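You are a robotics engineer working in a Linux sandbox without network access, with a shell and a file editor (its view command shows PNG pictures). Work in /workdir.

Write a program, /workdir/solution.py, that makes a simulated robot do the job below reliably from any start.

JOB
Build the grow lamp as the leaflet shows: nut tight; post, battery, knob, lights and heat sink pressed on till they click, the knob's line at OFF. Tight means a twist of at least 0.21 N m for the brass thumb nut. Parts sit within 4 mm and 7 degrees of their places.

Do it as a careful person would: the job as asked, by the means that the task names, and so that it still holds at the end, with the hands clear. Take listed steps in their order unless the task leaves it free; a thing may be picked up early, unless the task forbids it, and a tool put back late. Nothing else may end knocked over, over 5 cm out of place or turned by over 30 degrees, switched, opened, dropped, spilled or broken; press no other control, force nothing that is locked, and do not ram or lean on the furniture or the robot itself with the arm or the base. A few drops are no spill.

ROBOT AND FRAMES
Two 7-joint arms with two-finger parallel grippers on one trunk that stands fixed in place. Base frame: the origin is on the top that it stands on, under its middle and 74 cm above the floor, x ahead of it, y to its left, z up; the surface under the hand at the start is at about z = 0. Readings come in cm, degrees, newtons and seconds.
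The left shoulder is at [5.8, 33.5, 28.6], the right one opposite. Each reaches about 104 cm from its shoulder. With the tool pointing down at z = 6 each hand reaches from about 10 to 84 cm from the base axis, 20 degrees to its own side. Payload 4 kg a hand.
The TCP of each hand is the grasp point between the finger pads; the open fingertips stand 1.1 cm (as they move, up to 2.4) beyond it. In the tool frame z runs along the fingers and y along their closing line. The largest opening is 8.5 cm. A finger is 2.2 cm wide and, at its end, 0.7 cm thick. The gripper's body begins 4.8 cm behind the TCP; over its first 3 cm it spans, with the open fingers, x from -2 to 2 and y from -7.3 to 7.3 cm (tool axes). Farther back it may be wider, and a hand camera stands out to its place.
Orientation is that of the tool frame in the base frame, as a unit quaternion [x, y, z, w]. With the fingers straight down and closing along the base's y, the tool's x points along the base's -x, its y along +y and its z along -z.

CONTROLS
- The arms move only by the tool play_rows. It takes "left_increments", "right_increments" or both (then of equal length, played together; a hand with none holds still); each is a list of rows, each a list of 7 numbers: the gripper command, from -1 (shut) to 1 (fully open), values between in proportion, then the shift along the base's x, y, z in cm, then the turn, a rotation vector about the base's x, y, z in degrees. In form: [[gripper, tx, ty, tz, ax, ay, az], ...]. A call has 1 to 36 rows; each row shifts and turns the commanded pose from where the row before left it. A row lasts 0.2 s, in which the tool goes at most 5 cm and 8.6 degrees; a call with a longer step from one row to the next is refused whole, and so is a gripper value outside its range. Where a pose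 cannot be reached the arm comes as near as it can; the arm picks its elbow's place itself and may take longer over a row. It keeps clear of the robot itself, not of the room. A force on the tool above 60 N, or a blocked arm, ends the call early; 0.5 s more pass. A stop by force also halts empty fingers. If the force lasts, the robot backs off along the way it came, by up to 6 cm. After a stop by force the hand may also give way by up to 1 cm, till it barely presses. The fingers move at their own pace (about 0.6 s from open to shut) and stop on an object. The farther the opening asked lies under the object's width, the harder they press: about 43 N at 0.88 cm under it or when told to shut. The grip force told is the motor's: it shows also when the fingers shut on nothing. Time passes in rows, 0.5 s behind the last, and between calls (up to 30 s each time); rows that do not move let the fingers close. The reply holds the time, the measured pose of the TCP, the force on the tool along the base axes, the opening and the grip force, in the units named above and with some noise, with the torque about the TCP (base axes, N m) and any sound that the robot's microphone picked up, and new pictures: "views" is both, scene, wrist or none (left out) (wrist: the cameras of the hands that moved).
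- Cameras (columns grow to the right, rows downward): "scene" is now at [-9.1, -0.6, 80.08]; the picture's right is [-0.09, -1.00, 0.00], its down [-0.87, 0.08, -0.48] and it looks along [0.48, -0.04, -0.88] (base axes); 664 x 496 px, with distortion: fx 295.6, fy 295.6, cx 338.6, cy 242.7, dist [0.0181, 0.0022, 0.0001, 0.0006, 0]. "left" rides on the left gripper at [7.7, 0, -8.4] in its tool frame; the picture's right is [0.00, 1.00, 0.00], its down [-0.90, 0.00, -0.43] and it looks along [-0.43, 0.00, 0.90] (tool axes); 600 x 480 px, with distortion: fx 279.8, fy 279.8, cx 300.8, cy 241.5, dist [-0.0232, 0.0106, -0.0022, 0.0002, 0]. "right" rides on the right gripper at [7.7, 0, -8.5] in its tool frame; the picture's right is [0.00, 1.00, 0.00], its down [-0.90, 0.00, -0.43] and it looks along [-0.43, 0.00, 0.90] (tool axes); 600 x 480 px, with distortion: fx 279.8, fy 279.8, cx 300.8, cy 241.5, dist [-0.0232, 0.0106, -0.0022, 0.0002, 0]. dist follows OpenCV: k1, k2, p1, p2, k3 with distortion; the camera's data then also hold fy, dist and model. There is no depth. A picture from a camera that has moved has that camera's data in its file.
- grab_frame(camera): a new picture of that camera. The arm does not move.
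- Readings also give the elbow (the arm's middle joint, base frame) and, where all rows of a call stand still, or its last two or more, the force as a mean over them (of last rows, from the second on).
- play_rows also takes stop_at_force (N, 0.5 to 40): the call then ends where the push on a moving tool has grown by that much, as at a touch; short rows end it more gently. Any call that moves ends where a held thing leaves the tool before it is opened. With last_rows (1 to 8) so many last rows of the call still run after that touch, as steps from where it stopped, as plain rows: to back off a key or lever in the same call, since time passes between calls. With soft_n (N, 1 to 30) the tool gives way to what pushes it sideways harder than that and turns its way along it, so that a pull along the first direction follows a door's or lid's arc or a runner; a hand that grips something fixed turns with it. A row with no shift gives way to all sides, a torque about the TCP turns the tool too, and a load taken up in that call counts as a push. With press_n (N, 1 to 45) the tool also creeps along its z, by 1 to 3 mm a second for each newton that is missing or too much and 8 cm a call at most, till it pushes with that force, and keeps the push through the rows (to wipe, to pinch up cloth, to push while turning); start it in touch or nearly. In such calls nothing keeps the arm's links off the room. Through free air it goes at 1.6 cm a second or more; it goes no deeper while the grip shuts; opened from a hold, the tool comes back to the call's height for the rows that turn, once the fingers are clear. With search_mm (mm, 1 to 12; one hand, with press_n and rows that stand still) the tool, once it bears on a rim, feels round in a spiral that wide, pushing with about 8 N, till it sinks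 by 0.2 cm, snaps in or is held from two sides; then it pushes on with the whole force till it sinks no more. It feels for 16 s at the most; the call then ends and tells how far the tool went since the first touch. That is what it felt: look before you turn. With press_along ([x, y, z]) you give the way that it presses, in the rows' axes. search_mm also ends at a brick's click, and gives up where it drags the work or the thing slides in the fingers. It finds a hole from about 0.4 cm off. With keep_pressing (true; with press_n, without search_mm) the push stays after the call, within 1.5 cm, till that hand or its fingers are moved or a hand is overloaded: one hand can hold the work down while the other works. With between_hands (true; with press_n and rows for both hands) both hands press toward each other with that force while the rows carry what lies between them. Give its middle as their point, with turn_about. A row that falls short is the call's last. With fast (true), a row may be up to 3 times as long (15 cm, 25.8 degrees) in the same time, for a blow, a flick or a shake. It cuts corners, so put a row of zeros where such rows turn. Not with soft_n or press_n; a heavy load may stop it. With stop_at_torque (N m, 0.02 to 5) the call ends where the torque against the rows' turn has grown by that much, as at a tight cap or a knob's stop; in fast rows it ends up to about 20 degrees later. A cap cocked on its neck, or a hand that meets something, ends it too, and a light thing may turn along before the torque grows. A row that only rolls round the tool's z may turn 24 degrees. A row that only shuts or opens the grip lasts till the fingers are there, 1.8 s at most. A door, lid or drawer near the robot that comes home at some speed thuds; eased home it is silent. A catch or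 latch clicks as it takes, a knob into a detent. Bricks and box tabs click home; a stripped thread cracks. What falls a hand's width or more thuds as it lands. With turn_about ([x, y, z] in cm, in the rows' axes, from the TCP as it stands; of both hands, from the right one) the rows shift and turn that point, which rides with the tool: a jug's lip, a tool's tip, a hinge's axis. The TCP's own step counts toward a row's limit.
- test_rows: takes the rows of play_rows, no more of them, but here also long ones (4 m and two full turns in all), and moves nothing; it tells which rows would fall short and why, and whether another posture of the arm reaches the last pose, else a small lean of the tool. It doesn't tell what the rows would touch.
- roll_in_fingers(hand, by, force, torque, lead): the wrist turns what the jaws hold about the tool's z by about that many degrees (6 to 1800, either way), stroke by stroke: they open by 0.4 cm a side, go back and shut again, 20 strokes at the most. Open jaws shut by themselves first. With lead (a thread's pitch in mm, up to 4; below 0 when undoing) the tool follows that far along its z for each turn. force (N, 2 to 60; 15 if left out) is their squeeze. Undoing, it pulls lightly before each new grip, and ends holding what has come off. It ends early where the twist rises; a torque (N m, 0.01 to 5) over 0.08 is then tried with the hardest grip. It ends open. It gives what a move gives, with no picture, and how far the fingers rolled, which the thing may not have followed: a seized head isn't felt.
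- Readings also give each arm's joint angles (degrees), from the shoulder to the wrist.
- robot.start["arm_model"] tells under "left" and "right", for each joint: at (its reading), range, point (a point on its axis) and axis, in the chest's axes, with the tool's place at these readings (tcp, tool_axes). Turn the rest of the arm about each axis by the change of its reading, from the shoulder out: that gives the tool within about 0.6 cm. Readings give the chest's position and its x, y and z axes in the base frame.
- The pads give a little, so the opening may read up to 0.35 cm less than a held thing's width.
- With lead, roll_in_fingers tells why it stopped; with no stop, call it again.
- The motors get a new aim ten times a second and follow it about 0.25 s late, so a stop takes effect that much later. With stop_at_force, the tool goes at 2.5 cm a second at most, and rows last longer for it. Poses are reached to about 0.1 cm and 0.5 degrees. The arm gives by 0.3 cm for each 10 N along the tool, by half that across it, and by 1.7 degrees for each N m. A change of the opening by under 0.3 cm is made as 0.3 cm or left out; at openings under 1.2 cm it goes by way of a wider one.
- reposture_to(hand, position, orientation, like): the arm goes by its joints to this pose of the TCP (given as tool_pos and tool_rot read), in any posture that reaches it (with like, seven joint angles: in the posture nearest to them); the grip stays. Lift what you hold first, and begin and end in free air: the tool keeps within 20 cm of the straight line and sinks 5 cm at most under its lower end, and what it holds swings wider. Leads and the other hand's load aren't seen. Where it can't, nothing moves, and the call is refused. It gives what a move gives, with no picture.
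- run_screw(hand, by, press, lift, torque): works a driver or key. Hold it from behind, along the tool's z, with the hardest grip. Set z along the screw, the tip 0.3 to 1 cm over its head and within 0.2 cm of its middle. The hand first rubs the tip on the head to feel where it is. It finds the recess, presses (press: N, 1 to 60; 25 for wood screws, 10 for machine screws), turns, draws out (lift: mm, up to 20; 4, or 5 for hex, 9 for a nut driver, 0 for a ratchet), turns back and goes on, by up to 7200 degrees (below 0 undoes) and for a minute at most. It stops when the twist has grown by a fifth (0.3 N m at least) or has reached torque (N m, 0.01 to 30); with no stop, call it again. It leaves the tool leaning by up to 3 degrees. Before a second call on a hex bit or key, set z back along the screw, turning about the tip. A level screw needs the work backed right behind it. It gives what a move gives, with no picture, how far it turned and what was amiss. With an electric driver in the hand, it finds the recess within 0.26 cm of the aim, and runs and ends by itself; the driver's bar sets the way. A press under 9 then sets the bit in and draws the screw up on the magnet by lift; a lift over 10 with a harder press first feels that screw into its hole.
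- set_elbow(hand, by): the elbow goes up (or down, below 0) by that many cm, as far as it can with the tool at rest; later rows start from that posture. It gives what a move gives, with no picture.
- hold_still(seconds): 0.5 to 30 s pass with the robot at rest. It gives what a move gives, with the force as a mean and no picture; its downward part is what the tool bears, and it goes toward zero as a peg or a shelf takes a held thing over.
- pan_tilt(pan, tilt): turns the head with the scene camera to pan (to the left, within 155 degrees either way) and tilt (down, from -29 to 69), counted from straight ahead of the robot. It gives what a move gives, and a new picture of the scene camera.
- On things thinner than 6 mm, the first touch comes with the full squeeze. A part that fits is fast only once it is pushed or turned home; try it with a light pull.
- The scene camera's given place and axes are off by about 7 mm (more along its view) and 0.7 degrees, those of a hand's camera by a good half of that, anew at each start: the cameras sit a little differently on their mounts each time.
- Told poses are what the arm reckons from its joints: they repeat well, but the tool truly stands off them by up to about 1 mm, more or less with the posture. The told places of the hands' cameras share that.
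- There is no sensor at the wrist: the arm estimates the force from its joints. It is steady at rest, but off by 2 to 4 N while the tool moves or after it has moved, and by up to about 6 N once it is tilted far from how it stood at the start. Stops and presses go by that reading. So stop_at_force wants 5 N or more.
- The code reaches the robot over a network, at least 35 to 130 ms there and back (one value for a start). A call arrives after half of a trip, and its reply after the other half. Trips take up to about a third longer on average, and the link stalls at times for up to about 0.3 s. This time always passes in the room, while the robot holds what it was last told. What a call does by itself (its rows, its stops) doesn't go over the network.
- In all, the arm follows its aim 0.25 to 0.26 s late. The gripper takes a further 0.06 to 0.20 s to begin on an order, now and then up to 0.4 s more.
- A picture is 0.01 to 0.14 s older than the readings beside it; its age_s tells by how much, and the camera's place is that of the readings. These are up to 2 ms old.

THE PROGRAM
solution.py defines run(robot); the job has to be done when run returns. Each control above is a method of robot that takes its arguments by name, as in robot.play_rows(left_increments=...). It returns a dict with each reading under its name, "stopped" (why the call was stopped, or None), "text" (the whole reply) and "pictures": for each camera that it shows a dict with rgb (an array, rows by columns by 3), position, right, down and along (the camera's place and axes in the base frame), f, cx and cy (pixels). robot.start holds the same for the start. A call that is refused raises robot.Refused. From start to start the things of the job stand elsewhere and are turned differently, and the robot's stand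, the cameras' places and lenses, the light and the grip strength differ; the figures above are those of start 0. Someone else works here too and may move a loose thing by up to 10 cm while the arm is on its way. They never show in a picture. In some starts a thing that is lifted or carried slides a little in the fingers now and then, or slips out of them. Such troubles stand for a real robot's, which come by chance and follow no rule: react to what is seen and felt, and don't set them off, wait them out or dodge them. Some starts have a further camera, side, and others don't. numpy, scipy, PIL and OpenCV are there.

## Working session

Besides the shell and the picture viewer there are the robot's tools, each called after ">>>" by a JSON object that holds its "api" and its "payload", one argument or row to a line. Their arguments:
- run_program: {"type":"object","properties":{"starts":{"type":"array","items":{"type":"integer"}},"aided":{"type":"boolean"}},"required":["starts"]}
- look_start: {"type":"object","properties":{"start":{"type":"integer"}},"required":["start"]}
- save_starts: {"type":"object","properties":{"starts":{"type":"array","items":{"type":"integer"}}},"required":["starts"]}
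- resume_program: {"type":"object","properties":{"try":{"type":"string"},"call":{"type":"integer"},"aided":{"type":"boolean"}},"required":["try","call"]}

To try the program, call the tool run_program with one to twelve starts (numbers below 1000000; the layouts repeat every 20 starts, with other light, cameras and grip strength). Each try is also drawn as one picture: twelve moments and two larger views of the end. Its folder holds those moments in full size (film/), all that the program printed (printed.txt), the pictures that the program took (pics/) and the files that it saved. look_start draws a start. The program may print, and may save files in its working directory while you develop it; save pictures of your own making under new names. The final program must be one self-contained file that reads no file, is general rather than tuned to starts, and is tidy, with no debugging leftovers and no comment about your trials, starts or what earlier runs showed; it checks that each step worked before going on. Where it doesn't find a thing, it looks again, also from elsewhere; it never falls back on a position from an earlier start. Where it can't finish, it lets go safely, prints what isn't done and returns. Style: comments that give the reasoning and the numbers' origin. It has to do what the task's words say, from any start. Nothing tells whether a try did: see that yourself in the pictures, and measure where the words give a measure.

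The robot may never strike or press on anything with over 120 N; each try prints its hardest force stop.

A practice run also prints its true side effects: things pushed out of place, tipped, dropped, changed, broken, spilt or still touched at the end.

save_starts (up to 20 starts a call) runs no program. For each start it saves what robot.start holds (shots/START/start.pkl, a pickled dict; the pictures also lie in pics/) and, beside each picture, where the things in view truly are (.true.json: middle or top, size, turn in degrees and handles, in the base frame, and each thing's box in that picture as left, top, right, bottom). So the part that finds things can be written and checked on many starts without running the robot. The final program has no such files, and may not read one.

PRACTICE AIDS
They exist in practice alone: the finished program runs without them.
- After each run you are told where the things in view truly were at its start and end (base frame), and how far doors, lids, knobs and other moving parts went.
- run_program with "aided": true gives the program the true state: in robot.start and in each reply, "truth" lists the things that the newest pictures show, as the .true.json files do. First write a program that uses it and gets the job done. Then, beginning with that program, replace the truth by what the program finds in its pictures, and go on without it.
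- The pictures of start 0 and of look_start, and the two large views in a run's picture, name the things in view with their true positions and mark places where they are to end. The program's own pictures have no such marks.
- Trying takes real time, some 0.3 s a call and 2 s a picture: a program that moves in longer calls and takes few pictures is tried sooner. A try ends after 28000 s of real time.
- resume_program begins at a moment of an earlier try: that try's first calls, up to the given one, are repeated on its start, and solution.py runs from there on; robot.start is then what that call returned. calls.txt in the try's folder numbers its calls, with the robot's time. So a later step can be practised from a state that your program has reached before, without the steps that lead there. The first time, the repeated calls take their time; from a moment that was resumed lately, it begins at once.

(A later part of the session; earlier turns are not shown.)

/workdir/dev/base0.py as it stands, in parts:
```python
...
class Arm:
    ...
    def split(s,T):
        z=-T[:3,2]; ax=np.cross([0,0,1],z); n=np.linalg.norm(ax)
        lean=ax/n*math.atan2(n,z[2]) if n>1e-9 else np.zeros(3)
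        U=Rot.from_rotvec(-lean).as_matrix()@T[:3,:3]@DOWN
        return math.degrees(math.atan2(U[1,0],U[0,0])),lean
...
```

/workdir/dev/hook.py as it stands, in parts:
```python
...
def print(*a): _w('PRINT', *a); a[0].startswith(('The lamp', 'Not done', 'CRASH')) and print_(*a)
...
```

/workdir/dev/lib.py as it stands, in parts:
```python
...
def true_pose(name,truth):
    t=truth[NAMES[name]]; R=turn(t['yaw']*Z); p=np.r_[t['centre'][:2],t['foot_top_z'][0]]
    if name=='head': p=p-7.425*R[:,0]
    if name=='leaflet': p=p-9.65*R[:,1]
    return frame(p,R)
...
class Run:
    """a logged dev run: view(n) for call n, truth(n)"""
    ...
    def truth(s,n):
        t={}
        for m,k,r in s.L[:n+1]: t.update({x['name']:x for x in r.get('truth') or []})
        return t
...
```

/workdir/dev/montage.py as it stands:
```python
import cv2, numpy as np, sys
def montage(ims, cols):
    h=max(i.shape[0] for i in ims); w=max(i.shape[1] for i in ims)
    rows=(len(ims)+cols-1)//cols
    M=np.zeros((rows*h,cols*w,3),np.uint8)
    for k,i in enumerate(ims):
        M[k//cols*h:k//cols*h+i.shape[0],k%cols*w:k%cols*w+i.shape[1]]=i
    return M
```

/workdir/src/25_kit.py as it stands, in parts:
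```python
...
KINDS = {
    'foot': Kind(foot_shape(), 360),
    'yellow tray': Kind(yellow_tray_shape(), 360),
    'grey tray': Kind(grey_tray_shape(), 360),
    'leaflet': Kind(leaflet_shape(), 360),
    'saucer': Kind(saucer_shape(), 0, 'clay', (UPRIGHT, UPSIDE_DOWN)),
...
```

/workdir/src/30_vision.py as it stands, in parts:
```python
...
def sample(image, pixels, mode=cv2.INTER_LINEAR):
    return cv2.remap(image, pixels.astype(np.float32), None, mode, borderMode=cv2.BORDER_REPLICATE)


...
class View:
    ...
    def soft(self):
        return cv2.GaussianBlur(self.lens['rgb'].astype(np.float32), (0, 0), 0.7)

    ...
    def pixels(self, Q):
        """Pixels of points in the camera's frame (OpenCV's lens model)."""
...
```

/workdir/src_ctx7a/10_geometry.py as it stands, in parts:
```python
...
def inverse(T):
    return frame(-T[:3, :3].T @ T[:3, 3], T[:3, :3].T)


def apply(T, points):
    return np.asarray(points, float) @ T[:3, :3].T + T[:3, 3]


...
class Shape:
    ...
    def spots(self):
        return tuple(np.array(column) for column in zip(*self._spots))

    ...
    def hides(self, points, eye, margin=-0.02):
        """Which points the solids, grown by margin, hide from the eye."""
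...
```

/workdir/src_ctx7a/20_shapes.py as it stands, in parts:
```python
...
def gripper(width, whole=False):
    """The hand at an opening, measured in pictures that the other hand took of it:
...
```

>>> {"api": "save_starts", "payload": {
  "starts": [1060,1061,1062,1063,1064,1065,1066,1067,1068,1069,1070,1071,1072,1073,1074,1075,1076,1077,1078,1079]
}}

```text
shots/1060: start.pkl, pics/000_scene.true.json, pics/000_right.true.json, pics/000_left.true.json
shots/1061: start.pkl, pics/000_scene.true.json, pics/000_right.true.json, pics/000_left.true.json
shots/1062: start.pkl, pics/000_scene.true.json, pics/000_right.true.json, pics/000_left.true.json
shots/1063: start.pkl, pics/000_scene.true.json, pics/000_right.true.json, pics/000_left.true.json
shots/1064: start.pkl, pics/000_scene.true.json, pics/000_right.true.json, pics/000_left.true.json
shots/1065: start.pkl, pics/000_scene.true.json, pics/000_right.true.json, pics/000_left.true.json, pics/000_side.true.json
shots/1066: start.pkl, pics/000_scene.true.json, pics/000_right.true.json, pics/000_left.true.json
shots/1067: start.pkl, pics/000_scene.true.json, pics/000_right.true.json, pics/000_left.true.json
shots/1068: start.pkl, pics/000_scene.true.json, pics/000_right.true.json, pics/000_left.true.json
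shots/1069: start.pkl, pics/000_scene.true.json, pics/000_right.true.json, pics/000_left.true.json
shots/1070: start.pkl, pics/000_scene.true.json, pics/000_right.true.json, pics/000_left.true.json, pics/000_side.true.json
shots/1071: start.pkl, pics/000_scene.true.json, pics/000_right.true.json, pics/000_left.true.json
shots/1072: start.pkl, pics/000_scene.true.json, pics/000_right.true.json, pics/000_left.true.json, pics/000_side.true.json
shots/1073: start.pkl, pics/000_scene.true.json, pics/000_right.true.json, pics/000_left.true.json, pics/000_side.true.json
shots/1074: start.pkl, pics/000_scene.true.json, pics/000_right.true.json, pics/000_left.true.json, pics/000_side.true.json
shots/1075: start.pkl, pics/000_scene.true.json, pics/000_right.true.json, pics/000_left.true.json
shots/1076: start.pkl, pics/000_scene.true.json, pics/000_right.true.json, pics/000_left.true.json, pics/000_side.true.json
shots/1077: start.pkl, pics/000_scene.true.json, pics/000_right.true.json, pics/000_left.true.json
shots/1078: start.pkl, pics/000_scene.true.json, pics/000_right.true.json, pics/000_left.true.json, pics/000_side.true.json
shots/1079: start.pkl, pics/000_scene.true.json, pics/000_right.true.json, pics/000_left.true.json, pics/000_side.true.json
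```

>>> {"api": "save_starts", "payload": {
  "starts": [1080,1081,1082,1083,1084,1085,1086,1087,1088,1089,1090,1091,1092,1093,1094,1095,1096,1097,1098,1099]
}}

```text
shots/1080: start.pkl, pics/000_scene.true.json, pics/000_right.true.json, pics/000_left.true.json
shots/1081: start.pkl, pics/000_scene.true.json, pics/000_right.true.json, pics/000_left.true.json
shots/1082: start.pkl, pics/000_scene.true.json, pics/000_right.true.json, pics/000_left.true.json
shots/1083: start.pkl, pics/000_scene.true.json, pics/000_right.true.json, pics/000_left.true.json, pics/000_side.true.json
shots/1084: start.pkl, pics/000_scene.true.json, pics/000_right.true.json, pics/000_left.true.json
shots/1085: start.pkl, pics/000_scene.true.json, pics/000_right.true.json, pics/000_left.true.json, pics/000_side.true.json
shots/1086: start.pkl, pics/000_scene.true.json, pics/000_right.true.json, pics/000_left.true.json
shots/1087: start.pkl, pics/000_scene.true.json, pics/000_right.true.json, pics/000_left.true.json, pics/000_side.true.json
shots/1088: start.pkl, pics/000_scene.true.json, pics/000_right.true.json, pics/000_left.true.json
shots/1089: start.pkl, pics/000_scene.true.json, pics/000_right.true.json, pics/000_left.true.json
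shots/1090: start.pkl, pics/000_scene.true.json, pics/000_right.true.json, pics/000_left.true.json
shots/1091: start.pkl, pics/000_scene.true.json, pics/000_right.true.json, pics/000_left.true.json
shots/1092: start.pkl, pics/000_scene.true.json, pics/000_right.true.json, pics/000_left.true.json
shots/1093: start.pkl, pics/000_scene.true.json, pics/000_right.true.json, pics/000_left.true.json
shots/1094: start.pkl, pics/000_scene.true.json, pics/000_right.true.json, pics/000_left.true.json
shots/1095: start.pkl, pics/000_scene.true.json, pics/000_right.true.json, pics/000_left.true.json, pics/000_side.true.json
shots/1096: start.pkl, pics/000_scene.true.json, pics/000_right.true.json, pics/000_left.true.json
shots/1097: start.pkl, pics/000_scene.true.json, pics/000_right.true.json, pics/000_left.true.json
shots/1098: start.pkl, pics/000_scene.true.json, pics/000_right.true.json, pics/000_left.true.json
shots/1099: start.pkl, pics/000_scene.true.json, pics/000_right.true.json, pics/000_left.true.json
```

```bash
cd /workdir && python3 - <<'E'
import cv2,numpy as np
ims=[cv2.resize(cv2.imread(f'shots/{k}/pics/000_{s}.png')[::-1,::-1],(80,64),interpolation=cv2.INTER_AREA) for k in range(1000,1100) for s in ('left','right')]
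cv2.imwrite('view/a.png',np.vstack([np.hstack(ims[i:i+20]) for i in range(0,200,20)]))
E
```

```text
(no output)
```

View /workdir/view/a.png

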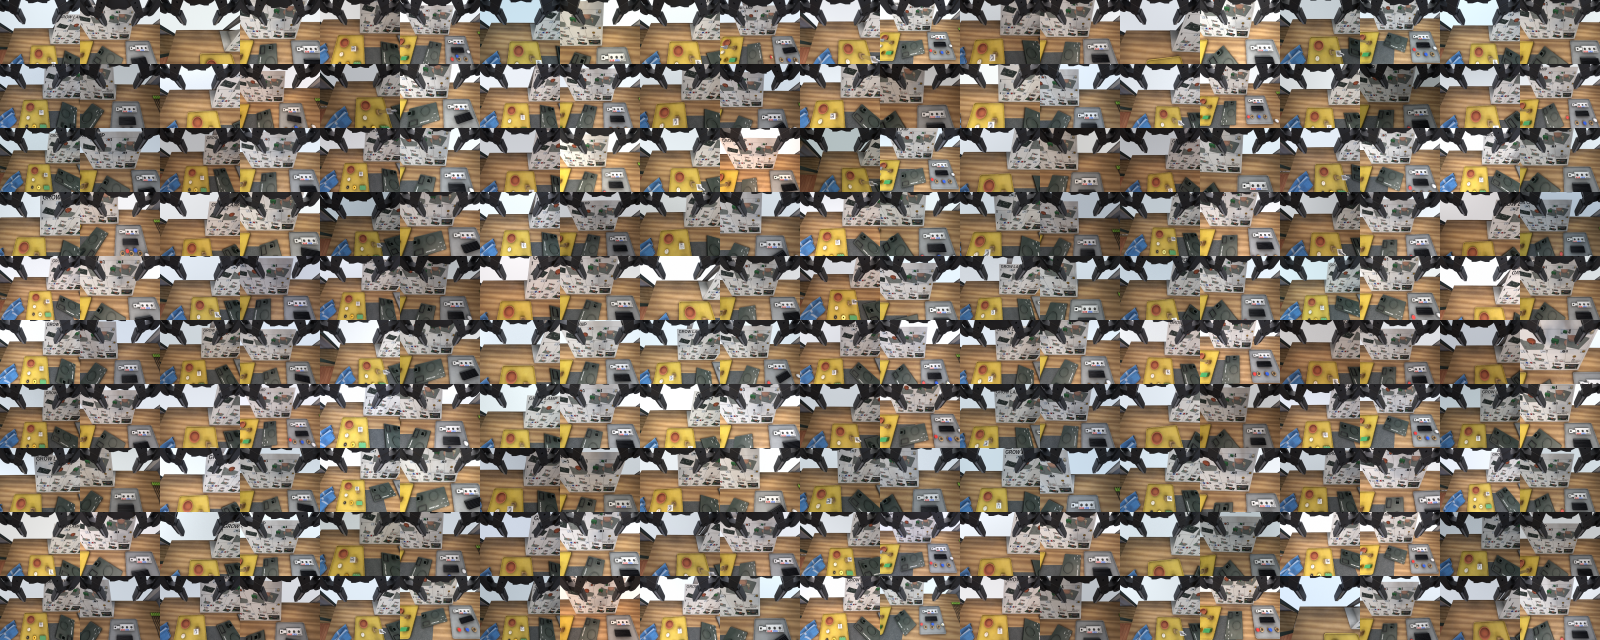

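```bash
cd /workdir/dev && cat > t15.py <<'E'
from lib import *
S=[(k,s) for k in range(1000,1100) for s in ('left','right')]
I=np.array([cv2.imread(f'../shots/{k}/pics/000_{s}.png')[...,::-1] for k,s in S])
m=np.percentile(I[::2].max(3),90,axis=0)<95; m[:330]=0; m=cv2.erode(m.astype(np.uint8),np.ones((9,9)))>0
rows=[]
for im in I:
    f=im.astype(np.float32); c=f[m].mean(0); l=np.log(c)
    hp=(f-cv2.GaussianBlur(f,(0,0),1.5))[m]; noise=1.48*np.median(np.abs(hp[:,1]))
    g=f.mean(2); a=np.abs(cv2.Sobel(cv2.GaussianBlur(g,(0,0),.7),-1,1,0)); b=np.abs(cv2.Sobel(cv2.GaussianBlur(g,(0,0),2.5),-1,1,0)); k=b>np.percentile(b,99)
    rows.append([l[0]-l[1],l[2]-l[1],l.mean(),noise,np.percentile(a[k],90)/np.percentile(b[k],90),np.percentile(g,.5),np.median(g)])
rows=np.array(rows); print(m.sum())
for n,c in zip('r/g b/g bright noise sharp black median'.split(),rows.T): print(n,np.percentile(c,[0,1,5,25,50,75,95,99,100]))
z=(rows-np.median(rows,0))/(1.48*np.median(np.abs(rows-np.median(rows,0)),0))
bad=np.argsort(-np.abs(z[:,:5]).max(1))[:18]
for i in bad: print(S[i],rows[i])
cv2.imwrite('../view/a.png',np.vstack([np.hstack([cv2.resize(I[i][::-1,::-1,::-1],(260,208),interpolation=cv2.INTER_AREA) for i in bad[j:j+6]]) for j in (0,6,12)]))
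E
python3 t15.py
```

```text
19962
r/g [-0.08 -0.07 -0.03 -0.    0.02  0.04  0.07  0.11  0.15]
b/g [-0.05 -0.02  0.01  0.04  0.05  0.07  0.09  0.11  0.13]
bright [3.09 3.17 3.3  3.54 3.67 3.8  4.01 4.14 4.29]
noise [0.81 0.82 0.89 1.16 1.43 2.02 2.53 2.63 2.77]
sharp [1.81 1.85 1.91 2.1  2.23 2.34 2.5  2.62 2.64]
black [ 4.33  6.66  8.32 11.67 14.   16.33 20.68 23.34 23.67]
median [ 69.67  81.9   87.63 102.25 113.   122.75 137.67 146.37 153.  ]
(1093, 'right') [  0.15  -0.05   3.82   0.89   2.31  14.67 118.33]
(1003, 'left') [ -0.08   0.1    3.55   1.01   2.33  14.67 112.33]
(1011, 'right') [  0.11  -0.02   3.54   1.34   2.27  13.   110.  ]
(1024, 'right') [  0.11  -0.02   3.86   1.65   2.64  12.33 146.33]
(1025, 'right') [ -0.03   0.06   4.29   1.16   2.4   17.67 128.33]
(1076, 'right') [ -0.07   0.12   3.48   0.83   2.29  12.   104.67]
(1098, 'left') [ -0.04   0.13   3.56   1.41   2.09  17.   122.  ]
(1003, 'right') [  0.01  -0.02   3.63   1.14   2.16  16.33 130.67]
(1048, 'left') [ -0.07   0.08   3.66   0.95   2.05  16.67 113.33]
(1018, 'right') [-0.01  0.03  3.09  2.37  2.34  4.33 69.67]
(1058, 'left') [ 0.1   0.02  3.33  2.3   1.89 10.67 96.  ]
(1041, 'right') [  0.     0.08   4.21   1.91   2.09  10.67 103.67]
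(1039, 'right') [-0.06  0.09  3.7   0.93  2.12 11.33 92.67]
(1076, 'left') [ -0.06   0.08   3.84   0.9    2.35  17.67 111.67]
(1036, 'right') [ 0.03  0.06  3.16  1.53  2.03 10.   82.67]
(1025, 'left') [ 0.03  0.01  3.17  1.39  2.38  9.   83.  ]
(1023, 'right') [  0.04  -0.01   3.93   1.09   2.07  20.67 139.33]
(1009, 'left') [ -0.05   0.1    3.73   1.03   2.29  16.33 124.67]
```

View /workdir/view/a.png

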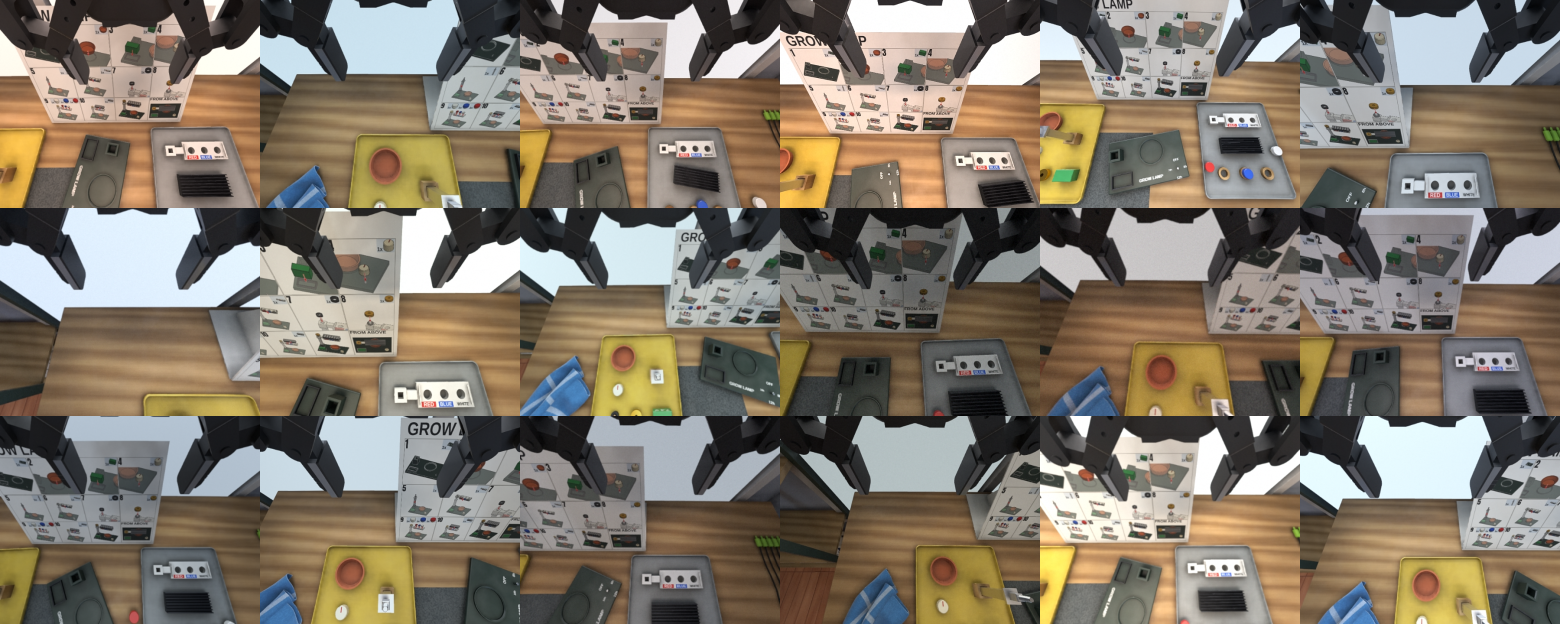

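```bash
cd /workdir/dev && cat > t16.py <<'E'
from lib import *
def hand_mask(v):
    h,w=480,600; vv,u=np.mgrid[6:h:12,6:w:12].reshape(2,-1)
    rays=np.c_[(u-v.lens['cx'])/v.lens['f'],(vv-v.lens['cy'])/v.lens['fy'],np.ones(len(u))]; T=v.arm.mount
    k=gripper(v.width).hides(apply(T,30*rays),T[:3,3],-0.3); return vv[k],u[k]
def tone(c): l=np.log(c); return np.array([l[0]-l[1],l[2]-l[1],l.mean()])
for run in sorted(glob.glob('/workdir/runs/02[01]*'))[:99]:
    R=Run(run.split('/')[-1]); ns=sorted(R.files)[:14]; tr=R.truth(ns[-1]); F=true_pose('foot',tr); out=[]
    P=KINDS['foot'].shape.spots[0]
    for side in ('right','left'):
        vs=[v for v in map(R.view,ns) if v.arm.side==side]
        H=np.array([tone(np.median(v.soft[hand_mask(v)],0)) for v in vs])
        D=np.array([tone(np.median(sample(v.soft,v.pixels(apply(inverse(v.camera)@F,P))[None])[0],0)) for v in vs[:4]])
        out.append(f"hand {H.mean(0)} sd {H.std(0)} deck {D.mean(0)} sd {D.std(0)}")
    print(run[-2:],' | '.join(out).replace('[ ','[').replace('  ',' ').replace('0.','.'))
E
python3 t16.py | sed -E 's/ +/ /g'
```

```text
16 hand [.09 . 3.89] sd [.02 .01 .19] deck [-.04 -.07 4.35] sd [.02 .01 .09] | hand [.02 .03 3.85] sd [.01 .02 .21] deck [-.1 -.05 4.38] sd [.01 .01 .08]
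17 hand [-.08 .12 3.92] sd [.01 .02 .21] deck [-.15 .01 4.55] sd [.01 .01 .08] | hand [. .04 4.08] sd [.02 .02 .27] deck [-.08 -.05 4.62] sd [.01 .02 .08]
18 hand [.01 .04 3.96] sd [.01 .02 .21] deck [-.07 -.06 4.64] sd [.01 . .05] | hand [.03 .02 3.94] sd [.02 .02 .27] deck [-.06 -.08 4.54] sd [.01 .01 .09]
19 hand [-.01 .03 3.86] sd [.01 .02 .21] deck [-.11 -.06 4.55] sd [.01 . .03] | hand [.03 .03 4.02] sd [.01 .02 .18] deck [-.09 -.06 4.51] sd [.01 .01 .06]
23 hand [.05 .02 3.89] sd [.01 .01 .24] deck [-.06 -.07 4.56] sd [. . .06] | hand [-.05 .07 3.86] sd [.02 .02 .22] deck [-.14 -.03 4.48] sd [.02 .01 .07]
26 hand [.05 .04 3.86] sd [.01 .01 .28] deck [-.04 -.05 4.42] sd [.02 .02 .1 ] | hand [.05 .04 3.85] sd [.02 .02 .2 ] deck [-.05 -.05 4.4 ] sd [.02 .01 .04]
28 hand [.07 .03 3.87] sd [.01 .02 .25] deck [-.07 -.02 4.34] sd [.02 .01 .1 ] | hand [.04 .05 3.97] sd [.01 .02 .21] deck [-.1 -.01 4.36] sd [.01 .01 .14]
29 hand [.03 .04 3.88] sd [.01 .02 .22] deck [-.1 -.04 4.47] sd [.01 . .07] | hand [.11 -.01 4. ] sd [.03 .02 .26] deck [-.02 -.09 4.58] sd [.02 .01 .07]
30 hand [.07 . 3.65] sd [.02 .02 .18] deck [-.07 -.07 4.13] sd [.01 . .07] | hand [.03 .05 4.07] sd [.01 .02 .15] deck [-.07 -.02 4.56] sd [.01 .01 .04]
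31 hand [.07 -.01 3.82] sd [.01 .02 .22] deck [-.04 -.1 4.38] sd [.01 . .01] | hand [.04 .03 3.84] sd [.02 .02 .17] deck [-.07 -.07 4.41] sd [.02 . .03]
32 hand [.01 .05 3.75] sd [.01 .02 .25] deck [-.11 -.01 4.31] sd [.02 .02 .09] | hand [.03 .06 3.91] sd [.03 .02 .25] deck [-.1 -.01 4.3 ] sd [.01 .02 .07]
33 hand [.05 .03 3.84] sd [.01 .01 .2 ] deck [-.04 -.06 4.46] sd [.02 .01 .05] | hand [.04 -.01 3.84] sd [.03 .02 .27] deck [-.04 -.11 4.52] sd [.01 .01 .07]
34 hand [. .04 3.84] sd [.01 .02 .22] deck [-.1 -.04 4.36] sd [.01 .02 .06] | hand [.05 -.02 3.83] sd [.01 .02 .21] deck [-.05 -.1 4.39] sd [.02 .02 .09]
35 hand [.03 .03 3.88] sd [.02 .02 .25] deck [-.13 -.04 4.3 ] sd [.03 .01 .07] | hand [.03 .02 3.88] sd [.01 .03 .2 ] deck [-.13 -.06 4.33] sd [.01 .02 .08]
36 hand [-. .04 3.89] sd [.01 .01 .22] deck [-.1 -.04 4.36] sd [.02 .01 .09] | hand [-.46 .28 3.92] sd [.02 .03 .23] deck [-.51 .18 4.5 ] sd [.02 .02 .12]
37 hand [.01 .06 3.83] sd [.01 .02 .27] deck [-.08 -.03 4.47] sd [.01 .02 .1 ] | hand [.04 .06 3.86] sd [.03 .02 .21] deck [-.07 -.04 4.45] sd [.01 .02 .07]
38 hand [. .05 3.96] sd [.01 .01 .26] deck [-.08 -.05 4.55] sd [. . .03] | hand [.08 -.03 3.87] sd [.01 .02 .21] deck [-.02 -.12 4.4 ] sd [.02 . .06]
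39 hand [-.02 .09 3.87] sd [.01 .02 .28] deck [-.12 -.01 4.45] sd [. .01 .05] | hand [-. .06 3.75] sd [.01 .02 .25] deck [-.1 -.04 4.36] sd [.01 .01 .05]
```

```bash
cd /workdir; ls; wc -l src/*.py
```

```text
__pycache__
dev
mk.sh
pics
runs
shots
solution.py
src
src_ctx4
src_ctx6a
src_ctx7a
start0
view
  228 src/10_geometry.py
   45 src/20_shapes.py
  228 src/25_kit.py
  293 src/30_vision.py
  219 src/35_search.py
  204 src/50_arm.py
  138 src/60_scene.py
  169 src/70_plan.py
  567 src/80_job.py
 2091 total
```

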